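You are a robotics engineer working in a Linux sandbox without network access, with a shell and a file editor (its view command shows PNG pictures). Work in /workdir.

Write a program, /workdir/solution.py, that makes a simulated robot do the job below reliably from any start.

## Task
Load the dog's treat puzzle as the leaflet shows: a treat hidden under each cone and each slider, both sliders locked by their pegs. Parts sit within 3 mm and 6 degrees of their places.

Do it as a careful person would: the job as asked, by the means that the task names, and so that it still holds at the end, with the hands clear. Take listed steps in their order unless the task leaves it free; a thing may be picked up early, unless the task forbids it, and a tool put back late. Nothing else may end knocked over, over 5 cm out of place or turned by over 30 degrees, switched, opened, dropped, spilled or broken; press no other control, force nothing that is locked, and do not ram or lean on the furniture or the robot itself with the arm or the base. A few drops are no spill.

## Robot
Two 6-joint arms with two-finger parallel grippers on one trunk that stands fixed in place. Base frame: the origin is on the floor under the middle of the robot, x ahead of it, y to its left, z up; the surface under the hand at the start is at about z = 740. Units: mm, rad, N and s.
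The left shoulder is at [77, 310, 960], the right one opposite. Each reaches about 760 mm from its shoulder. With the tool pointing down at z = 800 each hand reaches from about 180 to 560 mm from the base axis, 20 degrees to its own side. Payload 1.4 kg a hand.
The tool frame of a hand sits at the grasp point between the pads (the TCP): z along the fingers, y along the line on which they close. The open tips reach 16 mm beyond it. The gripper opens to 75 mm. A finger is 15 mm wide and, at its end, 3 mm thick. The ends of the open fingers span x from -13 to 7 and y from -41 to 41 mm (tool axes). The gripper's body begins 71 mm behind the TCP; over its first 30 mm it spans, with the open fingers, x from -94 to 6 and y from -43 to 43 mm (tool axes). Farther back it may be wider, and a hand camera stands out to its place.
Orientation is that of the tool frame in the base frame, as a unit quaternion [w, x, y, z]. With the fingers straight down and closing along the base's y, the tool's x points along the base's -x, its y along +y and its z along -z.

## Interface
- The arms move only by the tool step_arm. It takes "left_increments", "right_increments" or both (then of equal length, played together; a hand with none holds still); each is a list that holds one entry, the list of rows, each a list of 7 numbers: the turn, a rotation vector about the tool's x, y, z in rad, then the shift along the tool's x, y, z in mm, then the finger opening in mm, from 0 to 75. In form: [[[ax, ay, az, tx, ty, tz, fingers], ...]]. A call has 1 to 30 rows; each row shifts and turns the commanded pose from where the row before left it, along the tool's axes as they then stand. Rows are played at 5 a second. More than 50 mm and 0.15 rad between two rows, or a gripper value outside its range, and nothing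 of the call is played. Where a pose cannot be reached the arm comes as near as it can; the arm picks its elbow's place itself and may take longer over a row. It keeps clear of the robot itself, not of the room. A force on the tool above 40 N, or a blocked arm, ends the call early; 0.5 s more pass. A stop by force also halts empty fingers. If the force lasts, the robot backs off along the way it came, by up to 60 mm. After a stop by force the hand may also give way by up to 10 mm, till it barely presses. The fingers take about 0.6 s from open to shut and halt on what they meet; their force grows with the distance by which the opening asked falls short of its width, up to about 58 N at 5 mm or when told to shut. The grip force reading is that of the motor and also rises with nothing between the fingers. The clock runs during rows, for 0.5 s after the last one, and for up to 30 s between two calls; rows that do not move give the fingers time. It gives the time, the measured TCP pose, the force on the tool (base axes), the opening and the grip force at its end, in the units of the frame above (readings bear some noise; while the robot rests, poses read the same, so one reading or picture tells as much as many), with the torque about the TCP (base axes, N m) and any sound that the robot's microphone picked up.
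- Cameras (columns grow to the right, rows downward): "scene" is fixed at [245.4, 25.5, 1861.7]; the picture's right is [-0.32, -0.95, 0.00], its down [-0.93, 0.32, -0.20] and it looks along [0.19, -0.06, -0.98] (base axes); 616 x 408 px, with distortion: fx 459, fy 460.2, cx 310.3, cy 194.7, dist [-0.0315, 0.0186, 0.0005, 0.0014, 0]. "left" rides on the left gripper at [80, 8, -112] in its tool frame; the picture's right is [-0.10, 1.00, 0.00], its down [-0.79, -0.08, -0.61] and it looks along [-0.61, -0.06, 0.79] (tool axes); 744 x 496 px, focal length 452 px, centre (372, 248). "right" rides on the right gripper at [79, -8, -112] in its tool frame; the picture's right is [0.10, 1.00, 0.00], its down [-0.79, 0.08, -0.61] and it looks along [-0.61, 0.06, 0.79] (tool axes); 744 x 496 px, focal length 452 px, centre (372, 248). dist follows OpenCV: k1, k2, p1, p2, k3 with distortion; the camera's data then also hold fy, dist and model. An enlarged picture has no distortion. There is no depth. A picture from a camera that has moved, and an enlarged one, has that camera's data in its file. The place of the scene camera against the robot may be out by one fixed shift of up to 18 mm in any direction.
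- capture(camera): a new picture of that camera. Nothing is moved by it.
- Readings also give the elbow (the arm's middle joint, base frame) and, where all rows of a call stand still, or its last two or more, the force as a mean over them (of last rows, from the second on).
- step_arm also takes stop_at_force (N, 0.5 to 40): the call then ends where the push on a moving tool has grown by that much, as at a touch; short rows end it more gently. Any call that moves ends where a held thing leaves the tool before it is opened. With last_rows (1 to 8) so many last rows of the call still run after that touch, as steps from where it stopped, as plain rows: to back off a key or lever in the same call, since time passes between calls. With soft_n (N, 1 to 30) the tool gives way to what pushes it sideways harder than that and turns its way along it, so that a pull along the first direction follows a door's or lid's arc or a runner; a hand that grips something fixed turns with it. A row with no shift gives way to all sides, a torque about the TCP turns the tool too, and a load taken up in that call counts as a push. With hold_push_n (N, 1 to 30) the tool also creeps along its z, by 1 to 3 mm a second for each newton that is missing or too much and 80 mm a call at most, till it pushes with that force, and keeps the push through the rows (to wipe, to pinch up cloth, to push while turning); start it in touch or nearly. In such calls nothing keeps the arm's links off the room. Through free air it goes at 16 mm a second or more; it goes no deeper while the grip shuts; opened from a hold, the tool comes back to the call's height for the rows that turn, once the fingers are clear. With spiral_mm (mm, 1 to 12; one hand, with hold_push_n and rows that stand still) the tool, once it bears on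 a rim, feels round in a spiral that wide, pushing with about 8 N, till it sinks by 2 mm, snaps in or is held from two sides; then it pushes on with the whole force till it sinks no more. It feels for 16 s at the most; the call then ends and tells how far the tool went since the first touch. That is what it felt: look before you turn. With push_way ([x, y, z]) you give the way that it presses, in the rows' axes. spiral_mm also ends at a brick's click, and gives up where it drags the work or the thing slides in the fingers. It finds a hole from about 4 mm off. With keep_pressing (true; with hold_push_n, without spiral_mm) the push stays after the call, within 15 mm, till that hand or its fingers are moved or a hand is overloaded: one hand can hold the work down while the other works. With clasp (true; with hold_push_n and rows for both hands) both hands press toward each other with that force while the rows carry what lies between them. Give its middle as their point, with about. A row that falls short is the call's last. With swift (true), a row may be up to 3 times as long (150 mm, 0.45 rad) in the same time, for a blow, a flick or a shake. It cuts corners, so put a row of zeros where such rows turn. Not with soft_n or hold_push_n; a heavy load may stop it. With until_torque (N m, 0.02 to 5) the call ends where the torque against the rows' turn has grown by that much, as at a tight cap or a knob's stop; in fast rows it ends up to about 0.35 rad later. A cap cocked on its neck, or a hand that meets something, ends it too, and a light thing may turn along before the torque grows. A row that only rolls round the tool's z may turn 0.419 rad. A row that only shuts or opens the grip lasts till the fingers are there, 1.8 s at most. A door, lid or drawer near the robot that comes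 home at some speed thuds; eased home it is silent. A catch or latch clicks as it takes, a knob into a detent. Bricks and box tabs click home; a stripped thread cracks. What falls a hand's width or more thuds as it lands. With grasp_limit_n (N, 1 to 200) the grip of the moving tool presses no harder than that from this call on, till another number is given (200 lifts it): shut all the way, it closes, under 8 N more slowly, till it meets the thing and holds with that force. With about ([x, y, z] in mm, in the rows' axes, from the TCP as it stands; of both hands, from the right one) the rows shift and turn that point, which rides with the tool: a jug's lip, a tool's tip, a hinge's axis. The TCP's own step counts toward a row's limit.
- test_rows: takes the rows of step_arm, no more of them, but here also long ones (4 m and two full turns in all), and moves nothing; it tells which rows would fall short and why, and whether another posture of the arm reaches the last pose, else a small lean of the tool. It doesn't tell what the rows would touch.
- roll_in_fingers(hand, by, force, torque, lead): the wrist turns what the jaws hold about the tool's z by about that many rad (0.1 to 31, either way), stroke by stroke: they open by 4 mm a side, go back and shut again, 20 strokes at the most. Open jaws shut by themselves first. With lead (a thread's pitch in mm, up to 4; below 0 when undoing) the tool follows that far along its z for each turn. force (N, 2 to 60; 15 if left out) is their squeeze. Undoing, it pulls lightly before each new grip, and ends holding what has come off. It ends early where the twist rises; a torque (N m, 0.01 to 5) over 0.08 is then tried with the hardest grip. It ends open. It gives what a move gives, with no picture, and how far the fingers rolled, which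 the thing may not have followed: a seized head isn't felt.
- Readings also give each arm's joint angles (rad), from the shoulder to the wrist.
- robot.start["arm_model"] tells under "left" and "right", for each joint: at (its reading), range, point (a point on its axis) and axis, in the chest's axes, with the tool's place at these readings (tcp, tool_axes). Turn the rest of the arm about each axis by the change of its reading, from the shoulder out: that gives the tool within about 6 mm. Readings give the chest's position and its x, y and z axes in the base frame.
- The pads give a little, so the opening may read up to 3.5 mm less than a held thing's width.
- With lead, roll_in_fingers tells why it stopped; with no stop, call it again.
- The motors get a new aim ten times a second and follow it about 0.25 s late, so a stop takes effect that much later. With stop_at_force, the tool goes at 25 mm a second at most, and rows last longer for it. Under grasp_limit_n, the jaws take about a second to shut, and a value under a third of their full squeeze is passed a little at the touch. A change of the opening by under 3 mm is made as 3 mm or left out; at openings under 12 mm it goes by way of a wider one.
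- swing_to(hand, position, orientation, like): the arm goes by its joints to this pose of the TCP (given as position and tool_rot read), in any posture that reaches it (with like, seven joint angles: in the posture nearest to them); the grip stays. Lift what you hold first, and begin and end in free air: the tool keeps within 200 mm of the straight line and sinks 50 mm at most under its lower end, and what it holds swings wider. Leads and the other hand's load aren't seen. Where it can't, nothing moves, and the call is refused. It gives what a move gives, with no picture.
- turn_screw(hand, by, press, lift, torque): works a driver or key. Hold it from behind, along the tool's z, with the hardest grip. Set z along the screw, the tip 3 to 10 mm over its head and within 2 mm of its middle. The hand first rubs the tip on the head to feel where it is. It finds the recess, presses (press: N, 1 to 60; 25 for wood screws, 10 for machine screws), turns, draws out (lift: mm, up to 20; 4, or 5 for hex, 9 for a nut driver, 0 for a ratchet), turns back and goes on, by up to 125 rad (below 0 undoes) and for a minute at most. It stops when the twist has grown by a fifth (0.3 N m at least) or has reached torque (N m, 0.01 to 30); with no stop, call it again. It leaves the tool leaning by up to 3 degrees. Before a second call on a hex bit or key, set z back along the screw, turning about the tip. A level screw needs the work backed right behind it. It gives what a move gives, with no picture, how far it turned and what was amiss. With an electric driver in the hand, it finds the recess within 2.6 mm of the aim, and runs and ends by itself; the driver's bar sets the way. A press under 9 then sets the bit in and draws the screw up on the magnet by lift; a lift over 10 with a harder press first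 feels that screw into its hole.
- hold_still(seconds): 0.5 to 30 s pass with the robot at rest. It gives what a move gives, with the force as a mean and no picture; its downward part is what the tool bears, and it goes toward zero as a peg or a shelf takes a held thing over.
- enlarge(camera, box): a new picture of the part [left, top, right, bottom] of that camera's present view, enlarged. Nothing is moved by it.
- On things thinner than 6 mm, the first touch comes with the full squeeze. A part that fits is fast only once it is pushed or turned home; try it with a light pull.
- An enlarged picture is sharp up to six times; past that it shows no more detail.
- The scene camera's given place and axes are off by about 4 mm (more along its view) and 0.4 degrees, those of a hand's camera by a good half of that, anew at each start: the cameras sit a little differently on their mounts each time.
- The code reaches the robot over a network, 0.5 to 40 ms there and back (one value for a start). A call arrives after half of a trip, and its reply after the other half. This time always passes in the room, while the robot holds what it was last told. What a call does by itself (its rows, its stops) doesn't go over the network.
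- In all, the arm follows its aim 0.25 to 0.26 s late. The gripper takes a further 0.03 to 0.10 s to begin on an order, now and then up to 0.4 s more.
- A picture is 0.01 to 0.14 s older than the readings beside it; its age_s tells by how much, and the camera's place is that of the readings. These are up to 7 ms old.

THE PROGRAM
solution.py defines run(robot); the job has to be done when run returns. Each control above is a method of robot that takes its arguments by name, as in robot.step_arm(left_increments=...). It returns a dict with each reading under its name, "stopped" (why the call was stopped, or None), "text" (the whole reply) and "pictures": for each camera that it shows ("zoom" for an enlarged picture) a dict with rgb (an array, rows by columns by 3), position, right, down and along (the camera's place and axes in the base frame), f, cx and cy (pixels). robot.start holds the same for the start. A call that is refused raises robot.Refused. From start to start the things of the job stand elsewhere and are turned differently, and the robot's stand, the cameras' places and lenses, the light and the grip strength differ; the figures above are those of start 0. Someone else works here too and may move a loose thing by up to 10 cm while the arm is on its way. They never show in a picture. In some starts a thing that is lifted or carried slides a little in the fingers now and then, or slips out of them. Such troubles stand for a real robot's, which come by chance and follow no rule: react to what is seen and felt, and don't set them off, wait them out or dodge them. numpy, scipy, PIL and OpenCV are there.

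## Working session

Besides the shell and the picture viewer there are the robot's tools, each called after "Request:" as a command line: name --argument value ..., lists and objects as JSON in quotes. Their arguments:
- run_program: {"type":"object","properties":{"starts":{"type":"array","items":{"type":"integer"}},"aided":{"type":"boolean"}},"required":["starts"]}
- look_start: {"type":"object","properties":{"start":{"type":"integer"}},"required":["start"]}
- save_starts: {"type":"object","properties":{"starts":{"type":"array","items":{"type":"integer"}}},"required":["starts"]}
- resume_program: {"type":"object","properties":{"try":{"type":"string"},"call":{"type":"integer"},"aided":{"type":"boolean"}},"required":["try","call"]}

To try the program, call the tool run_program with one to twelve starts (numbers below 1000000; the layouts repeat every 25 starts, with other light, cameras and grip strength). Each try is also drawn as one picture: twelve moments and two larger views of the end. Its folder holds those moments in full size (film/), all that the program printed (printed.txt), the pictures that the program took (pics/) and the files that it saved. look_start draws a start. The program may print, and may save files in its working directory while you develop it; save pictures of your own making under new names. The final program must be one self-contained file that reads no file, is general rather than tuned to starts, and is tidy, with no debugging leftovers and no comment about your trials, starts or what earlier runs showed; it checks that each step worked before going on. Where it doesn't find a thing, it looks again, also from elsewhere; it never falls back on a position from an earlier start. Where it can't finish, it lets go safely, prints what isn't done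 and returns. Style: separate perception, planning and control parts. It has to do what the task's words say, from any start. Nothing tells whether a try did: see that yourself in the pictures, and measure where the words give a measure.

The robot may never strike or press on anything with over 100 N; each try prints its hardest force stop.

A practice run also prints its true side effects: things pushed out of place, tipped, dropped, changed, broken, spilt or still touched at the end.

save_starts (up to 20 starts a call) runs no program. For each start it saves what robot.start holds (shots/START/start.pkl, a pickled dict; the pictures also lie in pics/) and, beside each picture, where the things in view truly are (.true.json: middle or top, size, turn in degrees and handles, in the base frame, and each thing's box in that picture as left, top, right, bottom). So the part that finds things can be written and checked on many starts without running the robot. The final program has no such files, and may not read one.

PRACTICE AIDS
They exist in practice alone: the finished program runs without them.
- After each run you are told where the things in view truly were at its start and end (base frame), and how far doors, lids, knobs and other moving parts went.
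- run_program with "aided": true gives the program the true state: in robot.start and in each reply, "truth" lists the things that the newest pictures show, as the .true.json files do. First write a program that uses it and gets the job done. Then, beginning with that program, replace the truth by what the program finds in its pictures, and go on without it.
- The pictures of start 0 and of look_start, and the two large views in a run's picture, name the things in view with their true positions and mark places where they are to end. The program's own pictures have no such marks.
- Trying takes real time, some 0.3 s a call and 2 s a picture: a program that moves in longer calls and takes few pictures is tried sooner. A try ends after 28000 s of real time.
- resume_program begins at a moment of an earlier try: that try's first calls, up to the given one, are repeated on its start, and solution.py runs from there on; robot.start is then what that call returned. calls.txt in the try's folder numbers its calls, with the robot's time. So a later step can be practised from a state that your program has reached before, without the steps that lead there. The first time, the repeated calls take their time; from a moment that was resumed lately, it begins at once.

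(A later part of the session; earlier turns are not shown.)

```bash
cd /workdir/dev; cat src/00_head.py src/10_geometry.py src/30_perception.py
```

```text
"""Loads the treat puzzle in the leaflet's order: treats, sliders, pegs, cones.

The file has five parts: geometry, models, perception, planning and control.
Lengths are in mm, angles in rad, and poses are 4 x 4 matrices.
"""
import copy
import itertools
from collections import Counter
from contextlib import suppress
from dataclasses import dataclass
from functools import partial

import cv2
import numpy as np
from scipy.ndimage import binary_fill_holes
from scipy.optimize import least_squares, linear_sum_assignment
from scipy.spatial import ConvexHull
from scipy.spatial.transform import Rotation

TABLE = 740.0
TABLE_NEAR, TABLE_FAR, TABLE_HALF_WIDTH = 130.0, 840.0, 590.0
TABLE_MIDDLE, MIDDLE_DOUBT = -110.0, 210.0
SIDE = {"left": 1, "right": -1}
X, Y, Z = 0, 1, 2
UP = np.array([0.0, 0.0, 1.0])


class Setback(Exception):
    """A step did not go as planned; the scene has to be looked at again."""


class Slip(Setback):
    """The held part has shifted in the fingers, and its new pose is known."""


# ---------------------------------------------------------------- geometry

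def turned(axis, angle):
    angle = np.asarray(angle, float)
    i, j = (axis + 1) % 3, (axis + 2) % 3
    pose = np.zeros(angle.shape + (4, 4))
    pose[..., axis, axis] = pose[..., 3, 3] = 1
    pose[..., i, i] = pose[..., j, j] = np.cos(angle)
    pose[..., j, i], pose[..., i, j] = np.sin(angle), -np.sin(angle)
    return pose


def moved(x, y, z):
    shift = np.stack(np.broadcast_arrays(x, y, z), -1)
    pose = np.tile(np.eye(4), shift.shape[:-1] + (1, 1))
    pose[..., :3, 3] = shift
    return pose


def raised(pose, height):
    return moved(0, 0, height) @ pose


def nudged(pose, change):
    """The pose turned about its own origin and shifted, both in world axes."""
    result = pose.copy()
    result[:3, :3] = Rotation.from_rotvec(change[:3]).as_matrix() @ pose[:3, :3]
    result[:3, 3] += change[3:]
    return result


def change_between(start, goal):
    turn = Rotation.from_matrix(goal[:3, :3] @ start[:3, :3].T).as_rotvec()
    return np.concatenate([turn, goal[:3, 3] - start[:3, 3]])


def straight(start, goal, count=12):
    change = change_between(start, goal)
    return np.array([nudged(start, change * share) for share in np.linspace(0, 1, count)])


def apply(pose, points):
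    return np.asarray(points, float) @ np.swapaxes(pose[..., :3, :3], -1, -2) + pose[..., None, :3, 3]


def inverse(pose):
    return np.linalg.inv(pose)


def length(vectors):
    return np.linalg.norm(vectors, axis=-1)


def unit(vectors):
    return vectors / (length(vectors)[..., None] + 1e-12)


def heading(pose):
    return np.arctan2(pose[..., 1, 0] - pose[..., 0, 1], pose[..., 0, 0] + pose[..., 1, 1])


def bearing(tool):
    """The level direction in which a tool faces, square to its closing line."""
    return np.arctan2(-tool[..., 0, 1], tool[..., 1, 1])


def tool_tilt(tool):
    return np.arctan2(-tool[..., 2, 0], -tool[..., 2, 2])


def lean(pose):
    return np.arccos(np.clip(pose[..., 2, 2], -1, 1))


def on_table(x, y, yaw):
    return moved(x, y, TABLE) @ turned(Z, yaw)


def levelled(pose):
    return on_table(*pose[:2, 3], heading(pose))


def pointing(yaw, tilt):
    """Tool orientation with a level closing line and the fingers tilted from straight down towards yaw."""
    return turned(Z, yaw) @ turned(Y, np.pi - np.asarray(tilt))


def circle(radius, height, count):
    angle = np.arange(count) * 2 * np.pi / count
    return np.stack([radius * np.cos(angle), radius * np.sin(angle), np.full(count, height)], 1)


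def along(start, end, spacing):
    count = max(1, round(length(np.subtract(end, start)) / spacing))
    return np.asarray(start) + np.outer((np.arange(count) + 0.5) / count, np.subtract(end, start))


def grid(*axes):
    return np.array(list(itertools.product(*axes)), float)


# ---------------------------------------------------------------- perception: pictures

COLOURS = {"cone": (-20, 20, 0.3), "treat": (20, 48, 0.25), "wood": (46, 70, 0.17),
           "peg": (68, 95, 0.4), "slider": (-150, -100, 0.25)}


def camera_pose(picture):
    left, _, right = np.linalg.svd(np.stack([picture["right"], picture["down"], picture["along"]], 1))
    pose = moved(*picture["position"])
    pose[:3, :3] = left @ right
    return pose


def grown(mask, pixels):
    return cv2.dilate(mask.astype(np.uint8), cv2.getStructuringElement(cv2.MORPH_ELLIPSE, (2 * pixels + 1,) * 2)) > 0


def opened(mask, pixels):
    return grown(~grown(~mask, pixels), pixels)


def blobs(mask, least):
    count, labels, stats, _ = cv2.connectedComponentsWithStats(mask.astype(np.uint8))
    return [labels == index for index in range(1, count) if stats[index, cv2.CC_STAT_AREA] >= least]


class Lens:
    """A pinhole camera at a pose in the world."""

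    def __init__(self, picture, pose):
        self.pose, self.focal = pose, float(picture["f"])
        self.centre = np.array([picture["cx"], picture["cy"]]) - 0.5
        self.size = np.array(picture["rgb"].shape[1::-1])

    @property
    def eye(self):
        return self.pose[:3, 3]

    def local(self, points):
        return (points - self.eye) @ self.pose[:3, :3]

    def pixels(self, points):
        local = self.local(points)
        return local[..., :2] / np.maximum(local[..., 2:], 5) * self.focal + self.centre

    def rays(self, pixels):
        flat = (np.asarray(pixels, float) - self.centre) / self.focal
        return np.concatenate([flat, np.ones_like(flat[..., :1])], -1) @ self.pose[:3, :3].T

    def at_height(self, pixels, height):
        rays = self.rays(pixels)
        return self.eye + rays * ((height - self.eye[2]) / np.minimum(rays[..., 2:], -1e-3))

    def lookup(self, image, pixels, outside):
        column, row = np.moveaxis(np.rint(np.clip(pixels, -9, 9999)).astype(int), -1, 0)
        inside = (column >= 2) & (column < self.size[0] - 2) & (row >= 2) & (row < self.size[1] - 2)
        return np.where(inside, image[row * inside, column * inside], outside)

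    def silhouette(self, pieces, pose):
        """Mask of the convex pieces when they stand at this pose."""
        mask = np.zeros(self.size[::-1], np.uint8)
        for piece in pieces:
            corners = np.clip(self.pixels(self.in_front(apply(pose, piece))), -1e6, 1e6)
            if len(corners):
                cv2.fillConvexPoly(mask, cv2.convexHull(np.rint(corners * 8).astype(np.int32)), 1, shift=3)
        return mask > 0

    def in_front(self, corners):
        """Points that span as much of a convex piece as lies in front of the camera."""
        depth = self.local(corners)[:, 2] - 10
        near, far = depth < 0, depth >= 0
        share = depth[far, None] / (depth[far, None] - depth[near])
        cuts = corners[far, None] + share[..., None] * (corners[near] - corners[far, None])
        return np.vstack([corners[far], cuts.reshape(-1, 3)])


class View(Lens):
    """A white-balanced picture with its colour classes and a mask of what is covered."""

    def __init__(self, picture, pose, white):
        super().__init__(picture, pose)
        balanced = (picture["rgb"].astype(np.float32) + 3) * np.float32(white.mean() / white)
        self.image = cv2.GaussianBlur(balanced, (0, 0), 0.9)
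        red, green, blue = np.moveaxis(np.log(cv2.GaussianBlur(balanced, (0, 0), 1.2)), -1, 0)
        self.light = (red + green + blue) / 3
        self.warmth = red - blue
        self.saturation = np.hypot(red - green, green - blue)
        hue = np.degrees(np.arctan2(green - blue, red - green))
        self.colour = {name: (hue > low) & (hue < high) & (self.saturation > least)
                       for name, (low, high, least) in COLOURS.items()}
        glare = (picture["rgb"][..., 0] > 242) & (hue > 46) & (hue < 105) & (np.abs(self.saturation - 0.32) < 0.22)
        self.colour["peg"] = binary_fill_holes(self.colour["peg"] & ~glare)
        self.colour["wood"] |= glare & ~self.colour["peg"]
        self.covered = np.zeros(hue.shape, bool)
        self.board = None

    def shows(self, points):
        """Which of these points are not hidden by the board, if its pose in this view is known."""
        if self.board is None:
            return np.ones(len(points), bool)
        to_board = inverse(self.board)
        return BOARD.shown(apply(to_board, points), apply(to_board, [self.eye])[0])

    def profiles(self, pixels, normals, reach):
        """Colours along short lines across the edges, at half-pixel steps."""
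        steps = np.arange(-reach - 4, reach + 4.01, 0.5)
        lines = (pixels[:, None] + normals[:, None] * steps[:, None]).astype(np.float32)
        if not len(lines):
            return lines, np.zeros(lines.shape[:2] + (3,))
        colours = cv2.remap(self.image, lines[..., 0], lines[..., 1], cv2.INTER_CUBIC, borderMode=cv2.BORDER_REPLICATE)
        return lines, colours


def table_white(picture, pose, bare):
    """The colour of the table in this picture, at the spots that the test calls bare; None if too few show."""
    lens = Lens(picture, pose)
    pixels = grid(range(4, lens.size[0], 8), range(4, lens.size[1], 8)).astype(int)
    colours = cv2.blur(picture["rgb"], (5, 5))[pixels[:, 1], pixels[:, 0]] + 3.0
    colours = colours[bare(lens.at_height(pixels, TABLE)) & (colours.min(1) > 50) & (colours.max(1) < 250)]
    if len(colours) < 200:
        return None
    colours = colours[colours.mean(1) >= np.median(colours.mean(1))]
    return np.median(colours / colours.mean(1, keepdims=True), 0)


# ---------------------------------------------------------------- perception: fitting edges

@dataclass
class Fit:
    pose: np.ndarray
    matched: int
    expected: int
    score: float

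    @property
    def share(self):
        return self.matched / max(self.expected, 30)


def edge_normals(view, points, ways):
    pixels = view.pixels(points)
    tangent = unit(view.pixels(points + 0.1 * ways) - pixels)
    return pixels, np.stack([-tangent[:, 1], tangent[:, 0]], 1)


def strongest_peak(strength, allowed, reach, least):
    """Offset of the best peak on each profile, to a fraction of a pixel, and its strength (0 where there is none)."""
    offsets = np.linspace(-reach, reach, strength.shape[1])
    peak = np.zeros_like(allowed)
    peak[:, 1:-1] = (strength[:, 1:-1] >= strength[:, :-2]) & (strength[:, 1:-1] > strength[:, 2:])
    score = (allowed & peak & (strength > least)) * np.minimum(strength, 5 * least)
    score = score * np.exp(-0.5 * (offsets / (0.8 * reach)) ** 2)
    row, best = np.arange(len(score)), np.clip(score.argmax(1), 1, len(offsets) - 2)
    before, top, after = (strength[row, best + step] for step in (-1, 0, 1))
    offset = offsets[best] + 0.25 * (before - after) / np.minimum(before - 2 * top + after, -1e-6)
    return np.where(score[row, best] > 0, offset, 0), np.where(score[row, best] > 0, top, 0)


def stiffness_of(doubt, yaw=0.0):
    """Inverse covariance for standard deviations of turns and shifts along level axes at this yaw."""
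    axes = np.kron(np.eye(2), turned(Z, yaw)[:3, :3])
    return axes @ np.diag(np.asarray(doubt, float) ** -2) @ axes.T


def fit_edges(view, guess, match, reaches, stiffness, start=None):
    """Moves a pose until its edges lie on those of the picture.

    match(view, pose, reach) gives the edge points, their normals in the picture, the offsets found and their
    weights; stiffness is the inverse covariance of the guess, for turns and shifts in world axes.
    """
    pose = guess if start is None else start
    for reach in reaches:
        points, normals, offsets, weights = match(view, pose, reach)
        local = view.local(points)
        slope = np.column_stack([normals, -np.sum(normals * local[:, :2], 1) / local[:, 2]]) / local[:, 2:]
        slope = view.focal * slope @ view.pose[:3, :3].T
        jacobian = np.hstack([np.cross(points - pose[:3, 3], slope), slope])
        drift, change = change_between(guess, pose), np.zeros(6)
        for _ in range(4):
            trust = weights / (1 + ((offsets - jacobian @ change) / (0.25 * reach)) ** 2) ** 2 * (2 / reach) ** 2
            information = jacobian.T @ (jacobian * trust[:, None]) + stiffness
            change = np.linalg.solve(information, jacobian.T @ (trust * offsets) - stiffness @ drift)
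        pose = nudged(pose, change)
    misses = np.abs(offsets - jacobian @ change) / (0.5 * reach)
    return Fit(pose, int(np.sum((weights > 0) & (misses < 1))), len(misses), weights @ np.exp(-0.5 * misses ** 2))


def best_of(fits):
    return max(fits, key=lambda fit: fit.score)


def board_edges(view, pose):
    """The board's edges that should show: points, pixels, normals towards the lower side, and which are outer."""
    shown = BOARD.shown(BOARD.points, apply(inverse(pose), [view.eye])[0])
    points, outward = apply(pose, BOARD.points[shown]), BOARD.outward[shown] @ pose[:3, :3].T
    pixels, normals = edge_normals(view, points, np.cross(pose[:3, 2], outward))
    normals *= np.sign(np.sum(normals * (view.pixels(points + 0.2 * outward) - pixels), 1))[:, None]
    return points, pixels, normals, BOARD.outer[shown]


def off_board(view):
    """Where the picture shows a finger or a part, so that it tells nothing about the board."""
    parts = np.any([view.colour[name] for name in ("cone", "treat", "peg", "slider")], 0)
    return grown(opened(parts, 2) | view.covered, 4)


def match_board(view, pose, reach, blocked):
    points, pixels, normals, outer = board_edges(view, pose)
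    keep = ~view.lookup(blocked, pixels, True) & (view.local(points)[:, 2] > 20)
    points, pixels, normals, outer = points[keep], pixels[keep], normals[keep], outer[keep, None]
    lines, colours = view.profiles(pixels, normals, reach)
    light, warmth = colours.mean(2), colours[..., 0] - colours[..., 2]
    level = (light[:, 3:-13] + light[:, 13:-3]) / 2 + 8
    darker, paler = ((values[:, 6:-10] - values[:, 10:-6]) / level for values in (light, warmth))
    wood = view.lookup(view.colour["wood"], lines, False)
    allowed = ~view.lookup(blocked, lines[:, 8:-8], True) & wood[:, 3:-13] & (outer | wood[:, 13:-3])
    strength = np.where(outer, np.maximum(paler, darker * (paler > 0)), darker)
    offsets, found = strongest_peak(strength, allowed, reach, 0.035)
    return points, normals, offsets, (found > 0) * 1.0


def fit_board(view, guess, doubt, reaches=(12, 8, 6, 4, 3, 2, 2)):
    return fit_edges(view, guess, partial(match_board, blocked=off_board(view)), reaches, stiffness_of(doubt))


def refind_board(view, guess):
    """Fits the board for a calibrated hand camera, from several starts within a few mm of the guess."""
    match, stiffness = partial(match_board, blocked=off_board(view)), stiffness_of([0.005] * 3 + [4, 4, 2.5])
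    shifts = np.vstack([circle(0, 0, 1), circle(4, 2, 3), circle(-4, -2, 3)])
    return best_of(fit_edges(view, guess, match, (14, 10, 7, 5, 4, 3, 2, 2), stiffness, moved(*shift) @ guess)
                   for shift in shifts)


def search_board(view, guess):
    """Fits the board for a hand camera that may point several degrees off."""
    usable, blocked = grown(view.colour["wood"], 2), off_board(view)
    distances = []
    for channel in (view.light, view.warmth):
        across, down = (cv2.Sobel(channel, cv2.CV_32F, *order) / -8 for order in ((1, 0), (0, 1)))
        strong, way = (np.hypot(across, down) > 0.022) & usable & ~blocked, np.arctan2(down, across)
        for sector in range(12):
            edges = strong & (np.cos(way - sector * np.pi / 6) > 0.9)
            distances.append(cv2.distanceTransform((~edges).astype(np.uint8), cv2.DIST_L2, 3))
    distances = np.array(distances)
    points, pixels, normals, outer = board_edges(view, guess)
    near = np.flatnonzero(np.all((pixels > -60) & (pixels < view.size + 60), 1))[::3]
    layer = np.rint(np.arctan2(normals[near, 1], normals[near, 0]) / (np.pi / 6)).astype(int) % 12 + 12 * outer[near]
    random, scale = np.random.default_rng(0), np.array([0.05, 0.05, 0.04, 11, 11, 9])
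    changes = random.normal(size=(4000, 6)) * scale
    for tolerance in (16, 12, 9, 7, 5, 4):
        turns = Rotation.from_rotvec(changes[:, :3]).as_matrix()
        seen = view.pixels(np.einsum("hij,nj->hni", turns, points[near] - view.eye) + view.eye + changes[:, None, 3:])
        column, row = np.moveaxis(np.clip(np.rint(seen).astype(int), 0, view.size - 1), -1, 0)
        score = np.where(view.lookup(blocked, seen, True), 0.3,
                         np.exp(-0.5 * (distances[layer, row, column] / tolerance) ** 2)).sum(1)
        best = changes[np.argsort(-score)[:40]]
        first, second, third = best[random.integers(0, 40, (3, 900))]
        changes = np.vstack([best, first + (second - third) / 2 + random.normal(size=(900, 6)) * scale * 0.03])
    return fit_board(view, nudged(moved(*view.eye), best[0]) @ moved(*-view.eye) @ guess, [0.04] * 3 + [15] * 3)


def part_edges(view, shape, pose):
    """A part's edges that should show: points, pixels, normals (outwards on the outline), and which are outline."""
    points, ways = shape.edges(apply(inverse(pose), [view.eye])[0])
    points = apply(pose, points)
    pixels, normals = edge_normals(view, points, ways @ pose[:3, :3].T)
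    mask = view.silhouette(shape.pieces, pose)
    ahead, behind = (view.lookup(mask, pixels + step * normals, True) for step in (2.5, -2.5))
    normals[ahead & ~behind] *= -1
    keep = ~view.lookup(view.covered, pixels, True) & view.shows(points)
    return points[keep], pixels[keep], normals[keep], (ahead != behind)[keep]


def match_outline(view, pose, reach, shape, mask):
    points, pixels, normals, outline = part_edges(view, shape, pose)
    points, pixels, normals = points[outline], pixels[outline], normals[outline]
    lines, _ = view.profiles(pixels, normals, reach)
    inside, free = view.lookup(mask, lines, False) * 1.0, ~view.lookup(view.covered, lines, True)
    strength = sum(inside[:, 8 - k:-8 - k] - inside[:, 8 + k:-8 + k] for k in (1, 3, 5, 7)) / 4
    offsets, found = strongest_peak(strength, free[:, :-16] & free[:, 16:], reach, 0.5)
    return points, normals, offsets, (found > 0) * 1.0


def match_creases(view, pose, reach, shape):
    points, pixels, normals, _ = part_edges(view, shape, pose)
    lines, colours = view.profiles(pixels, normals, reach)
    free = ~view.lookup(view.covered, lines, True)
    level = (colours[:, 3:-13] + colours[:, 13:-3]).mean(2) / 2 + 8
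    strength = length(colours[:, 6:-10] - colours[:, 10:-6]) / level
    offsets, found = strongest_peak(strength, free[:, 4:-12] & free[:, 12:-4], reach, 0.04)
    return points, normals, offsets, np.minimum(found / 0.12, 1) ** 2


def part_mask(view, shape):
    mask = view.colour[shape.name]
    if shape is TREAT:
        top = opened(mask, 1)
        mask = mask | (view.colour["cone"] & (view.saturation < 0.7) & grown(top, int(view.focal / 25)))
    return opened(mask, 1) & ~view.covered


def fit_creases(view, shape, guess, stiffness, start):
    return fit_edges(view, guess, partial(match_creases, shape=shape), (6, 4, 3, 3, 3), stiffness, start)


def fit_part(view, shape, guess, stiffness, loyalty=1.0):
    """Fits a part by its outline, then by its creases at several distances; loyalty favours the guess."""
    scale = view.focal / view.local(guess[:3, 3])[2]
    reaches = [round(max(scale * mm, 5)) for mm in (8, 5, 3, 1.5, 1)]
    rough = fit_edges(view, guess, partial(match_outline, shape=shape, mask=part_mask(view, shape)), reaches, stiffness)
    refine = partial(fit_creases, view, shape, guess, stiffness)
    nearer = unit(view.eye - apply(guess, [shape.height / 2 * UP])[0])
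    kept = refine(guess)
    best = best_of([kept] + [refine(moved(*nearer * mm) @ rough.pose) for mm in (0, 1.5, 3, 4.5)])
    best = best_of([best] + [refine(moved(*nearer * mm) @ best.pose) for mm in (-2, -1, 1, 2)])
    return best if best.score > loyalty * kept.score else kept


def fit_from(view, shape, starts, stiffness, reaches, guess=None):
    """The best fit by creases alone from many starts; the reaches are in mm."""
    scale = view.focal / view.local(starts[0, :3, 3])[2]
    reaches = [round(max(scale * mm, 3)) for mm in (*reaches, 0, 0)]
    return best_of(fit_edges(view, start if guess is None else guess, partial(match_creases, shape=shape), reaches,
                             stiffness, start) for start in starts)


def fit_shaded(view, shape, guess, stiffness):
    """Fits a part whose colour does not show its outline."""
    shifts = np.vstack([circle(0, 0, 1), circle(2.5, 0, 6), circle(5, 0, 10)]) @ view.pose[:3, :3].T
    return fit_from(view, shape, moved(*shifts.T) @ guess, stiffness, (2.5, 2, 1.3, 0.8, 0.4), guess)


def fit_seated(view, slot, near):
    """Fits the part that sits level in a slot; a slider is sought in its channel about the pose `near`."""
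    shape, home = slot.shape, slot.home[:3, 3]
    if shape is SLIDER:
        places = np.unique(np.maximum(abs(near[0, 3]) + np.arange(-9, 10, 1.5), abs(home[0])))
        places = moved(np.sign(home[0]) * places, *home[1:]) @ turned(Z, np.pi * (near[0, 0] < 0))
    else:
        places = moved(*np.vstack([circle(0, 0, 1), circle(1.6, 0, 6), circle(3.2, 0, 12)]).T) @ slot.home
    stiffness = stiffness_of([0.003, 0.003, 0.02, 3, 0.7 if shape is SLIDER else 3, 0.15], heading(view.board))
    return fit_from(view, shape, view.board @ places, stiffness, (1.5, 1, 0.6, 0.3))


def fit_tipped(view, slot):
    """Fits a treat that stands on edge or leans in its well."""
    rests = TREAT.toppled(turned(Y, np.radians([45, 68, 90])), 24)
    places = np.concatenate([slot.home @ moved(*mm * unit(rests[:, :3, 2] * (1, 1, 0)).T) @ rests for mm in (-3, 0, 3)])
    return fit_from(view, TREAT, view.board @ places, stiffness_of([0.1, 0.1, 0.1, 2, 2, 0.5]), (2, 1.5, 1, 0.5))


def slide_onto(view, shape, guess, mask, reach=22):
    """The guess shifted across the line of sight onto a mask; its score counts the pixels hit less those missed."""
    scale = view.focal / view.local(Thing(shape, guess).middle)[2]
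    template, margin = view.silhouette(shape.pieces, guess), int(reach * scale)
    left, top, width, height = cv2.boundingRect(template.astype(np.uint8))
    if width * height < 50:
        return Fit(guess, 0, 0, 0.0)
    worth = np.pad(np.where(mask, 1, np.where(view.covered, 0, -0.5)).astype(np.float32), margin)
    score = cv2.matchTemplate(worth[top:top + height + 2 * margin, left:left + width + 2 * margin],
                              template[top:top + height, left:left + width].astype(np.float32), cv2.TM_CCORR)
    shift = (np.array(cv2.minMaxLoc(score)[3]) - margin) / scale
    pose = moved(*view.pose[:3, :2] @ shift) @ guess
    outline = view.silhouette(shape.pieces, pose)
    return Fit(pose, (outline & mask).sum(), max((outline & ~view.covered).sum(), 0.4 * outline.sum()), score.max())


def search_part(view, shape, guesses, stiffness):
    """Fits a part from those of many guesses that cover its colour best."""
    mask = part_mask(view, shape)
    slid = sorted((slide_onto(view, shape, guess, mask) for guess in guesses), key=lambda fit: fit.score)
    fits = [fit_part(view, shape, fit.pose, stiffness) for fit in slid[-6:]]
    return max(fits, key=lambda fit: fit.score * colour_match(view, shape, fit))


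def colour_match(view, shape, fit):
    """A weight for a fit that grows with how much of the part has the right colour."""
    return 0.4 + coverage(view, shape, fit.pose)


def coverage(view, shape, pose, shown=True):
    """How much of what the board lets show of a part (or of what it should hide) has the part's colour."""
    inner = apply(pose, shape.corners * (0.7, 0.7, 0.9))
    pixels = view.pixels(inner[view.shows(inner) == shown])
    pixels = pixels[~view.lookup(view.covered, pixels, True)]
    return view.lookup(part_mask(view, shape), pixels, False).mean() if len(pixels) > 12 else 0.0


def dark_end(view, pixel, reach, way):
    """Where the largest dark patch within reach of a pixel ends in this direction; None if none stands out."""
    rows, columns = np.mgrid[:view.size[1], :view.size[0]]
    near = np.hypot(columns - pixel[0], rows - pixel[1]) < reach
    dark, bright = np.percentile(view.light[near], (1.5, 80))
    patches = blobs(opened(view.light < np.log((np.exp(dark) + np.exp(bright)) / 2), 1) & near, 20)
    if bright - dark < 0.45 or not patches:
        return None
    patch = max(patches, key=np.sum)
    spots = np.column_stack([columns[patch], rows[patch]])
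    return spots[np.argsort(spots @ way)[-3:]].mean(0)


def fingertip_shift(view, tool, opening):
    """How far the camera sits from its given place, in the tool frame; None if the tips do not stand out."""
    tips = apply(tool, [(5.5, side * (opening / 2 + TIP_ROUNDING), TIP) for side in (1, -1)])
    pixels, found = view.pixels(tips), []
    across = unit(pixels[0] - pixels[1])
    for pixel, side in zip(pixels, (1, -1)):
        way = np.array([across[1], -across[0]]) * np.sign(across[0]) - 0.7 * side * across
        for reach in (view.focal / 10, view.focal / 22):
            pixel = dark_end(view, pixel, reach, way)
            if pixel is None:
                return None
        found.append(pixel)
    squares = [np.eye(3) - np.outer(ray, ray) for ray in unit(view.rays(found))]
    eye = np.linalg.solve(sum(squares), sum(square @ tip for square, tip in zip(squares, tips)))
    miss = max(length(square @ (tip - eye)) for square, tip in zip(squares, tips))
    return (eye - view.eye) @ tool[:3, :3] if miss < 0.5 and length(eye - view.eye) < 16 else None


def enlarged(robot, camera, lens, points):
    pixels = np.clip(lens.pixels(points), 0, lens.size)
    low, high = pixels.min(0), pixels.max(0)
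    half = lens.size / 2 * np.clip(np.max((high - low) / lens.size), 1 / 6, 1)
    middle = np.clip((low + high) / 2, half, lens.size - half)
    box = [int(round(value)) for value in (*(middle - half), *(middle + half))]
    return robot.enlarge(camera=camera, box=box)["pictures"]["zoom"]
```

```bash
cd /workdir/dev; cat src/20_models.py src/50_arm.py
```

```text
# ---------------------------------------------------------------- models: the robot

UPPER_ARM, FOREARM, ELBOW_KINK = 264.0, np.hypot(60, 245), np.arctan2(60, 245)
JOINT_LOW = np.array([-2.5, -1.5, ELBOW_KINK, -1.53, -1.53, -2.06])
JOINT_HIGH = np.array([2.5, 2.0, 3.0, 1.53, 1.53, 2.06])
TIP, TIP_ROUNDING = 16.0, 0.55
WIDE_OPEN = 75.0
CAMERA = moved(80, 0, -112) @ turned(Y, -0.657)


def shoulder(hand):
    return np.array([60.0, 300.0 * SIDE[hand], 960.0])


def link_poses(hand, q):
    """Poses of the shoulder, the elbow, the wrist and the tool."""
    q = np.moveaxis(q, -1, 0)
    upper = moved(*shoulder(hand)) @ turned(Z, q[0]) @ moved(20, 0, 0) @ turned(Y, q[1])
    elbow = upper @ moved(0, 0, UPPER_ARM) @ turned(Y, q[2])
    wrist = elbow @ moved(-60, 0, 245) @ turned(Y, q[3])
    tool = wrist @ moved(0, 0, 74) @ turned(X, q[4]) @ turned(Z, q[5]) @ moved(44, 0, 166.3)
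    return upper, elbow, wrist, tool


def tool_pose(hand, q):
    return link_poses(hand, q)[-1]


def joint_angles(hand, tool):
    """Inverse kinematics; a pose beyond reach comes out with a straight elbow."""
    wrist = (tool @ moved(-44, 0, -166.3))[..., :3, 3] - shoulder(hand)
    swing = np.arctan2(wrist[..., 1], wrist[..., 0])
    rest = turned(Z, -swing) @ tool
    pitch = np.arctan2(rest[..., 0, 2], rest[..., 2, 2]) % (2 * np.pi)
    out = length(wrist[..., :2]) - 20 - 74 * np.sin(pitch)
    up = wrist[..., 2] - 74 * np.cos(pitch)
    bend = np.arccos(np.clip((out ** 2 + up ** 2 - UPPER_ARM ** 2 - FOREARM ** 2) / (2 * UPPER_ARM * FOREARM), -1, 1))
    lift = np.arctan2(out, up) - np.arctan2(FOREARM * np.sin(bend), UPPER_ARM + FOREARM * np.cos(bend))
    elbow = bend + ELBOW_KINK
    return np.stack([swing, lift, elbow, pitch - lift - elbow, -np.arcsin(np.clip(rest[..., 1, 2], -1, 1)),
                     np.arctan2(rest[..., 1, 0], rest[..., 1, 1])], -1)


def finger_corners(opening, side, depth):
    """Corners of one finger's cross-section at this depth behind its tip, in the tool frame."""
    faces = opening / 2 + np.array([0, np.interp(depth, (0, 16, 71), (3, 5, 22))])
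    return grid([-6.5 - 0.9 * depth, 5.5 + 0.03 * depth], side * faces, [TIP - depth])


def finger_points(opening, depths):
    sections = [finger_corners(opening, side, depth) for side in (1, -1) for depth in depths]
    return np.vstack(sections + [(section[:2] + section[2:]) / 2 for section in sections])


def body_points(hand, opening):
    """Points on the fingers' roots, the gripper's body and the camera, in the tool frame."""
    body = grid([-94, -45, 8], [-45, -15, 15, 45], [-58, -100])
    camera = grid([0], np.array([-11, 11]) + 8 * SIDE[hand], [0])
    outline = [(101.5, 0, -123), (89, 0, -107), (73, 0, -120), (50, 0, -116), (25, 0, -116)]
    motor = grid([-75, -13], [-25, 25], [-140, -190, -240])
    return np.vstack([finger_points(opening, (27, 40, 55, 71)), body, motor] + [camera + spot for spot in outline])


def in_sight(points):
    """Which of these points, given in the tool frame, the hand's camera sees past the open fingers."""
    up, side, ahead = np.moveaxis(apply(inverse(CAMERA), points), -1, 0)
    past_fingers = (up > 0.12 * ahead) | (np.abs(side) < 0.2 * ahead) & (up > -0.3 * ahead)
    return (np.abs(side) < 0.75 * ahead) & (up < 0.5 * ahead) & past_fingers


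def arm_pieces(hand, q):
    """Convex pieces that hold the whole arm, with a margin."""
    upper, elbow, wrist, tool = link_poses(hand, q)
    ball = 62 * unit(grid(*[(-1, 0, 1)] * 3))
    joints = [pose[:3, 3] for pose in (upper, elbow, elbow @ moved(-60, 0, 0), wrist, wrist @ moved(-55, 0, 74),
                                       tool @ moved(-44, 0, -190))]
    gripper = apply(tool, np.vstack([body_points(hand, WIDE_OPEN), tip_points(WIDE_OPEN)]))
    links = [np.vstack([a + ball, b + ball]) for a, b in zip(joints, joints[1:])]
    return links + [np.vstack(gripper[:, None] + ball / 5)]


def by_faces(pose):
    """Whether a part, given in the tool frame, has its axis along the closing line."""
    return abs(pose[1, 2]) > 0.7


def between_fingers(shape, pose):
    """A part's pose in the tool frame once the pads have closed on it: square to them and midway between them."""
    axis = pose[:3, 2]
    squared = unit(axis * ((0, 1, 0) if by_faces(pose) else (1, 0, 1)))
    centred = nudged(pose @ shape.middle, [*np.cross(axis, squared), 0, 0, 0])
    centred[1, 3] = 0
    return centred @ inverse(shape.middle)


def tip_points(opening):
    return finger_points(opening, (0, 4, 8, 12, 17))


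# ---------------------------------------------------------------- models: the puzzle

class Round:
    """A solid of revolution, given by its (radius, height) profile from the bottom up."""

    def __init__(self, *profile):
        self.radius, self.height = np.array(profile, float).T
        self.steps = [(a, b) for a, b in zip(profile, profile[1:]) if b[1] > a[1]]
        self.pieces = [np.vstack([circle(*a, 24), circle(*b, 24)]) for a, b in self.steps]

    def distance(self, points):
        """Roughly how far the points lie outside; below zero inside."""
        out, up = length(points[..., :2]), points[..., 2]
        return np.min([np.maximum(out - np.interp(up, (z0, z1), (r0, r1)), np.maximum(z0 - up, up - z1))
                       for (r0, z0), (r1, z1) in self.steps], 0)

    def edges(self, eye):
        rings = [circle(r, z, 48) for r, z in zip(self.radius, self.height)]
        points, ways = rings, [np.cross(UP, ring) for ring in rings]
        for (r0, z0), (r1, z1) in self.steps:
            cosine = (r0 + (r1 - r0) / (z1 - z0) * (eye[2] - z0)) / (length(eye[:2]) + 1e-9)
            if abs(cosine) < 1 and z1 - z0 > 3:
                for angle in np.arctan2(eye[1], eye[0]) + np.array([-1, 1]) * np.arccos(cosine):
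                    start, end = apply(turned(Z, angle), [(r0, 0, z0), (r1, 0, z1)])
                    points.append(along(start, end, 2))
                    ways.append(np.tile(end - start, (len(points[-1]), 1)))
        return np.vstack(points), unit(np.vstack(ways))


class Block:
    """A convex solid, given by its corners and by the pairs of points between which its edges run."""

    def __init__(self, corners, lines=(), spacing=2.0):
        self.pieces = [np.asarray(corners, float)]
        self.faces = np.unique(ConvexHull(corners).equations.round(5), axis=0)
        samples = [(point, end - start) for start, end in lines for point in along(start, end, spacing)]
        self.points, self.ways = np.reshape(samples, (-1, 2, 3)).swapaxes(0, 1)

    def distance(self, points):
        return np.max(points @ self.faces[:, :3].T + self.faces[:, 3], -1)

    def edges(self, _eye):
        return self.points, unit(self.ways)


def plate(half_length, half_width, clip, thickness):
    outline = [(half_length, half_width - clip), (half_length - clip, half_width)]
    outline += [(-x, y) for x, y in outline[::-1]]
    outline += [(x, -y) for x, y in outline[::-1]]
    layers = [np.array([(x, y, z) for x, y in outline]) for z in (0, thickness)]
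    return Block(np.vstack(layers), [line for layer in layers for line in zip(layer, np.roll(layer, 1, 0))])


class Solids:
    """Several solids taken as one."""

    def __init__(self, solids):
        self.solids = solids
        self.pieces = [piece for solid in solids for piece in solid.pieces]

    def distance(self, points):
        return np.min([solid.distance(points) for solid in self.solids], 0)

    def edges(self, eye):
        """Points and directions of the edges that show from the eye."""
        points, ways = (np.vstack(column) for column in zip(*(solid.edges(eye) for solid in self.solids)))
        rays = points[:, None] + unit(eye - points)[:, None] * np.geomspace(0.5, 60, 16)[:, None]
        shown = self.distance(rays).min(1) > -0.02
        return points[shown], ways[shown]


class Shape(Solids):
    """A part, with its origin in the middle of its foot.

    Each of its `holds` is a width and how far above the foot the fingertips have to stay; the first is the usual one.
    Let go at a lean of up to `safe_lean` it falls back on its foot; `fallen` lists how it can lie otherwise.
    """

    def __init__(self, name, solids, holds, safe_lean, fallen):
        super().__init__(solids)
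        self.name, self.holds = name, holds
        self.width, self.tip_height = holds[0]
        self.safe_lean, self.fallen = safe_lean, np.array(fallen)
        self.corners = np.vstack(self.pieces)
        self.height = self.corners[:, 2].max()
        self.radius = length(self.corners[:, :2]).max()
        self.middle = moved(0, 0, self.height / 2)

    def grounded(self, poses, level=0.0):
        """These poses moved up or down until the part touches the level."""
        return raised(poses, level - apply(poses, self.corners)[..., 2].min(-1))

    def toppled(self, leans, count):
        """Poses on the level z = 0 with each of these leans, turned to so many headings."""
        headings = turned(Z, np.arange(count) * 2 * np.pi / count)
        return self.grounded((headings[:, None] @ leans).reshape(-1, 4, 4) @ inverse(self.middle))


TREAT = Shape("treat", [Round((12.4, 0), (13.9, 2), (13.9, 10), (12.4, 12), (5.5, 12))],
              holds=[(28, 5.1)], safe_lean=0.8, fallen=[turned(Y, np.pi / 2)])
SLIDER = Shape("slider", [plate(27.9, 21.7, 3, 6), Round((11, 6), (11, 30), (8, 33))],
               holds=[(22, 16.5), (56, -1.0), (43.5, -1.0)], safe_lean=0.75, fallen=[turned(Y, 2.184), turned(X, 1.99)])
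PEG = Shape("peg", [Round((9, 0), (11, 2), (11, 30), (13.95, 33), (13.95, 47), (10, 51))],
            holds=[(28, 30.0)], safe_lean=0.09, fallen=[turned(Y, 1.476)])
CONE = Shape("cone", [Round((22, 0), (23.9, 2), (23.9, 16), (13, 28), (13, 44), (9, 48))],
             holds=[(26, 29.5), (48, 4.0)], safe_lean=0.55, fallen=[turned(Y, 1.942), turned(Y, np.pi / 2)])
SHAPES = (TREAT, SLIDER, PEG, CONE)


def squeeze(shape, opening):
    """The stretch, in the tool frame, of a part that is held at this opening: only treats give."""
    return np.diag([1, np.interp(opening, (23.5, 27.7), (0.907, 1)) if shape is TREAT else 1, 1, 1])


@dataclass(eq=False)
class Thing:
    shape: Shape
    pose: np.ndarray

    @property
    def middle(self):
        return (self.pose @ self.shape.middle)[:3, 3]

    @property
    def upright(self):
        return lean(self.pose) < 0.1

    @property
    def on_board(self):
        return apply(self.pose, self.shape.corners)[:, 2].min() > TABLE + 6


class Board:
    """The puzzle board: x runs along its channels, and z = 0 is its underside."""
    HALF_LENGTH, HALF_WIDTH, TOP, SEAT, FLOOR = 160.0, 100.0, 33.0, 22.0, 8.3
    CHANNEL_Y, CHANNEL_END, LIP_END, ENTRY_HALF, LIP_HALF = 50.0, 19.8, 100.1, 22.68, 17.62
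    WELL_X, WELL_RADIUS, PEG_X, PEG_RADIUS = 48.0, 17.25, 90.0, 11.34
    POCKET_X, POCKET_Y, POCKET_RADIUS = 95.0, -50.0, 24.25

    def __init__(self):
        self.outline = np.array([(x * self.HALF_LENGTH, y * self.HALF_WIDTH, self.TOP)
                                 for x, y in ((1, 1), (-1, 1), (-1, -1), (1, -1))])
        self.block = Solids([plate(self.HALF_LENGTH, self.HALF_WIDTH, 0.1, self.TOP)])
        groups = list(self._lines()) + list(self._rims())
        self.points, self.outward = (np.vstack([group[i] for group in groups]) for i in (0, 1))
        self.outer = np.concatenate([np.full(len(group[0]), group[2]) for group in groups])

    def _lines(self):
        top, middle, end = self.TOP, self.CHANNEL_Y, self.HALF_LENGTH
        entry, lip = self.ENTRY_HALF, self.LIP_HALF
        lines = [((end, -99, top), (end, middle - entry - 1, top), (1, 0), True),
                 ((end, middle + entry + 1, top), (end, 99, top), (1, 0), True),
                 ((end, middle - entry + 2, self.SEAT), (end, middle + entry - 2, self.SEAT), (1, 0), True),
                 ((self.CHANNEL_END, middle - lip + 1, top), (self.CHANNEL_END, middle + lip - 1, top), (1, 0), False)]
        for s in (1, -1):
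            lines += [((0, s * self.HALF_WIDTH, top), (end - 1, s * self.HALF_WIDTH, top), (0, s), True),
                      ((self.LIP_END + 1, middle + s * entry, top), (end - 1, middle + s * entry, top), (0, -s), False),
                      ((self.CHANNEL_END + 1, middle + s * lip, top), (self.LIP_END - 1, middle + s * lip, top),
                       (0, -s), False),
                      ((self.LIP_END, middle + s * (lip + 1), top), (self.LIP_END, middle + s * (entry - 1), top),
                       (1, 0), False)]
        for (start, stop, outward, outer), mirror in itertools.product(lines, ([1, 1, 1], [-1, 1, 1])):
            points = along(start, stop, 5 if outer else 3.5)
            yield points * mirror, np.tile((*outward, 0.0), (len(points), 1)) * mirror, outer

    def _rims(self):
        rims = [(s * self.POCKET_X, self.POCKET_Y, z, r) for s in (-1, 0, 1)
                for z, r in ((self.TOP, self.POCKET_RADIUS), (self.SEAT, self.WELL_RADIUS))]
        rims += [(s * x, self.CHANNEL_Y, self.SEAT, r) for s in (-1, 1)
                 for x, r in ((self.WELL_X, self.WELL_RADIUS), (self.PEG_X, self.PEG_RADIUS))]
        for x, y, z, radius in rims:
            rim = circle(radius, 0, round(1.8 * radius))
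            yield rim + (x, y, z), -unit(rim), False

    def surface(self, points, margin=0.0):
        """Height of the board under these points, with its walls moved out by the margin."""
        x, y = np.abs(points[..., 0]), points[..., 1]
        across = np.abs(y - self.CHANNEL_Y)
        pocket = np.hypot(np.minimum(x, np.abs(x - self.POCKET_X)), y - self.POCKET_Y) + margin
        channel = (x > self.CHANNEL_END + margin) & (
            across + margin < np.where(x > self.LIP_END + margin, self.ENTRY_HALF, self.LIP_HALF))
        hole = ((pocket < self.WELL_RADIUS) | (np.hypot(x - self.WELL_X, across) + margin < self.WELL_RADIUS)
                | (np.hypot(x - self.PEG_X, across) + margin < self.PEG_RADIUS))
        beside = (x > self.HALF_LENGTH + margin) | (np.abs(y) > self.HALF_WIDTH + margin)
        return np.select([beside, hole, channel | (pocket < self.POCKET_RADIUS)], [0, self.FLOOR, self.SEAT], self.TOP)

    def shown(self, points, eye):
        """Which of these points the board itself does not hide from the eye."""
        points = points + 0.6 * UP
        reach = np.clip((self.TOP - points[:, 2]) / np.maximum(eye[2] - points[:, 2], 1e-3), 0, 1)
        rays = points[:, None] + (eye - points)[:, None] * np.outer(reach, np.linspace(0, 1, 12))[..., None]
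        return np.all(self.surface(rays) <= np.maximum(rays[..., 2], 0), 1)


BOARD = Board()
PLATFORM = Block(grid([-150, 172], [-438, 438], [800, 860]))
RAILING = Block(grid([-400, 1200], [-1200, 20 - TABLE_HALF_WIDTH], [-100, 900]))
LEAFLET = Block([(x, y, z) for x, z in ((-2, 0), (136, 272), (195, 0)) for y in (-212, 212)])
LEAFLET_MARKS = {"cone": [(-87, 42), (-127, 42), (-167, 42), (63, 74), (30, 65), (-3, 57), (112, 124)],
                 "slider": [(-107, 85), (-148, 85)], "wood": [(-107, 60), (-147, 60), (-70, 30), (-185, 30)]}
LEAFLET_LEAN = np.radians(26.8)


@dataclass(eq=False)
class Slot:
    """A part's place on the board: where it is lowered past the rim, and where it ends."""
    name: str
    shape: Shape
    entry: np.ndarray
    home: np.ndarray
    rim: float
    cover: "Slot" = None


def puzzle_slots():
    def drop_in(name, shape, x, y, floor, rim, cover=None):
        return Slot(name, shape, moved(x, y, floor), moved(x, y, floor), rim, cover)

    b, slots = BOARD, []
    for number, s in enumerate((-1, 1), 1):
        slider = Slot(f"slider {number}", SLIDER, *(moved(s * x, b.CHANNEL_Y, b.SEAT) for x in (134, b.WELL_X)), b.TOP)
        slots += [drop_in(f"treat under {slider.name}", TREAT, s * b.WELL_X, b.CHANNEL_Y, b.FLOOR, b.TOP, slider),
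                  slider, drop_in(f"peg behind {slider.name}", PEG, s * b.PEG_X, b.CHANNEL_Y, b.FLOOR, b.SEAT)]
    for number, s in enumerate((-1, 0, 1), 1):
        cone = drop_in(f"cone {number}", CONE, s * b.POCKET_X, b.POCKET_Y, b.SEAT, b.TOP)
        slots += [drop_in(f"treat under {cone.name}", TREAT, s * b.POCKET_X, b.POCKET_Y, b.FLOOR, b.TOP, cone), cone]
    return slots


SLOTS = puzzle_slots()


# ---------------------------------------------------------------- control: one arm

class Arm:
    """Moves one arm to true poses and looks through its camera."""

    def __init__(self, robot, hand, calibration):
        self.robot, self.hand, self.calibration = robot, hand, calibration
        self.reply = robot.start
        self.command = self.reading
        self.opening = WIDE_OPEN
        self.picture = robot.start["pictures"][hand]
        self.mount = inverse(self.reading) @ camera_pose(self.picture)
        self.whites = []

    def read(self, name):
        return self.reply[f"{self.hand}_{name}"]

    @property
    def reading(self):
        pose = moved(*self.read("position"))
        pose[:3, :3] = Rotation.from_quat(np.roll(self.read("tool_rot"), -1)).as_matrix()
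        return pose

    @property
    def joints(self):
        return joint_angles(self.hand, self.reading)

    @property
    def pose(self):
        return self.calibration.true_pose(self.hand, self.joints)

    def play(self, commands, **options):
        """Plays one row for each commanded pose."""
        for first in range(0, len(commands), 30):
            rows = []
            for command in commands[first:first + 30]:
                step = inverse(self.command) @ command
                row = [*Rotation.from_matrix(step[:3, :3]).as_rotvec(), *step[:3, 3], self.opening]
                rows.append([float(value) for value in row])
                self.command = command
            try:
                self.reply = self.robot.step_arm(**{f"{self.hand}_increments": [rows]}, **options)
                trouble = self.reply["stopped"] or next((name for name in self.reply if "out of reach" in name), None)
            except self.robot.Refused as refusal:
                trouble = str(refusal)
            if trouble:
                self.command = self.reading
                raise Setback(f"the {self.hand} arm's move ended early ({trouble})")

    def resync(self):
        """In free air: takes up half of the drift between the supposed command and the reading."""
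        self.command = nudged(self.command, change_between(self.command, self.reading) / 2)

    def relax(self):
        """Takes the command back to where the tool has come to rest."""
        self.play(list(straight(self.command, self.reading, 4)[1:]))

    def sweep(self, shift):
        """Shifts the command slowly from where it is, so that a push against something is kept."""
        self.play(list(straight(self.command, moved(*shift) @ self.command, int(length(shift)) + 2)[1:]))

    def stir(self, radius):
        """Takes the command slowly round a level circle and back, keeping the push."""
        ring = circle(radius, 0, 16)
        shifts = np.vstack([ring[0] / 2, ring, ring[0], ring[0] / 2, np.zeros((2, 3))])
        self.play(list(moved(*shifts.T) @ self.command))

    def wait(self, rows=2, **options):
        self.play([self.command] * rows, **options)

    def set_opening(self, opening, **options):
        self.opening = float(opening)
        self.wait(3, **options)

    def follow(self, path, stride=25.0, rest=0, **options):
        """Goes along a path of joint readings, more slowly where the elbow is nearly straight."""
        poses = tool_pose(self.hand, path)
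        stretch = 1 / np.sin(np.maximum(path[:, 2] - ELBOW_KINK, 0.1) / 2)
        turns = Rotation.from_matrix(np.swapaxes(poses[1:, :3, :3], 1, 2) @ poses[:-1, :3, :3]).magnitude()
        effort = np.max([length(np.diff(poses[:, :3, 3], axis=0)) / stride, turns / 0.09,
                         np.abs(np.diff(path, axis=0)).max(1) / 0.11, np.abs(np.diff(stretch)) / 0.15], 0)
        effort = np.concatenate([[0], np.cumsum(effort + 1e-9)])
        count = int(effort[-1]) + 1
        marks = np.append(np.arange(0.5, count), [count] * (1 + rest)) * effort[-1] / count
        rows = np.stack([np.interp(marks, effort, column) for column in path.T], 1)
        self.play(list(tool_pose(self.hand, rows)), **options)

    def move(self, goal, stride=10.0, rest=1, **options):
        """Goes straight to a true pose."""
        if not self.reaches(goal):
            raise Setback(f"the {self.hand} arm does not reach there")
        self.follow(self.calibration.read_joints(self.hand, straight(self.pose, goal)), stride, rest, **options)

    def reaches(self, goal):
        joints = self.calibration.read_joints(self.hand, np.array([self.pose, goal]))
        here, there = self.calibration.room(self.hand, joints)
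        return np.all(there > np.minimum(LAST_ROOM, here - 0.01))

    def within_reach(self, goal):
        """The goal, or a pose a few millimetres short of it along the fingers if the arm reaches no farther."""
        return next(filter(self.reaches, goal @ moved(0, 0, -np.arange(5))), goal)

    def rise(self, height, stride=6.0, rest=1):
        """Goes up; where the arm cannot go straight up, it gives way to the side as little as it has to."""
        shifts = np.vstack([circle(0, height, 1)] + [circle(share * height, height, 12) for share in (0.2, 0.5, 1)])
        goals = moved(*shifts.T) @ self.pose
        self.move(next(filter(self.reaches, goals), goals[0]), stride, rest)

    def view(self, picture):
        pose = self.pose @ self.mount
        view = View(picture, pose, np.median(self.whites, 0) if self.whites else np.ones(3))
        opening = self.read("width")
        fingers = [np.vstack([finger_corners(opening, side, depth) for depth in (0, 70)]) for side in (1, -1)]
        body = grid([-94, 8], [-70, 70], [-52, -70])
        view.covered = grown(view.silhouette(fingers + [body], self.pose), int(view.focal / 110))
        return view

    def look(self, bare=None):
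        """A new view; given a test for spots of bare table, the white balance is learnt from it."""
        picture = self.robot.capture(camera=self.hand)["pictures"][self.hand]
        white = table_white(picture, self.pose @ self.mount, bare) if bare else None
        if white is not None:
            self.whites.append(white)
        return self.view(picture)

    def look_closely(self, points):
        """An enlarged view that holds these points."""
        lens = Lens(self.picture, self.pose @ self.mount)
        return self.view(enlarged(self.robot, self.hand, lens, points))
```

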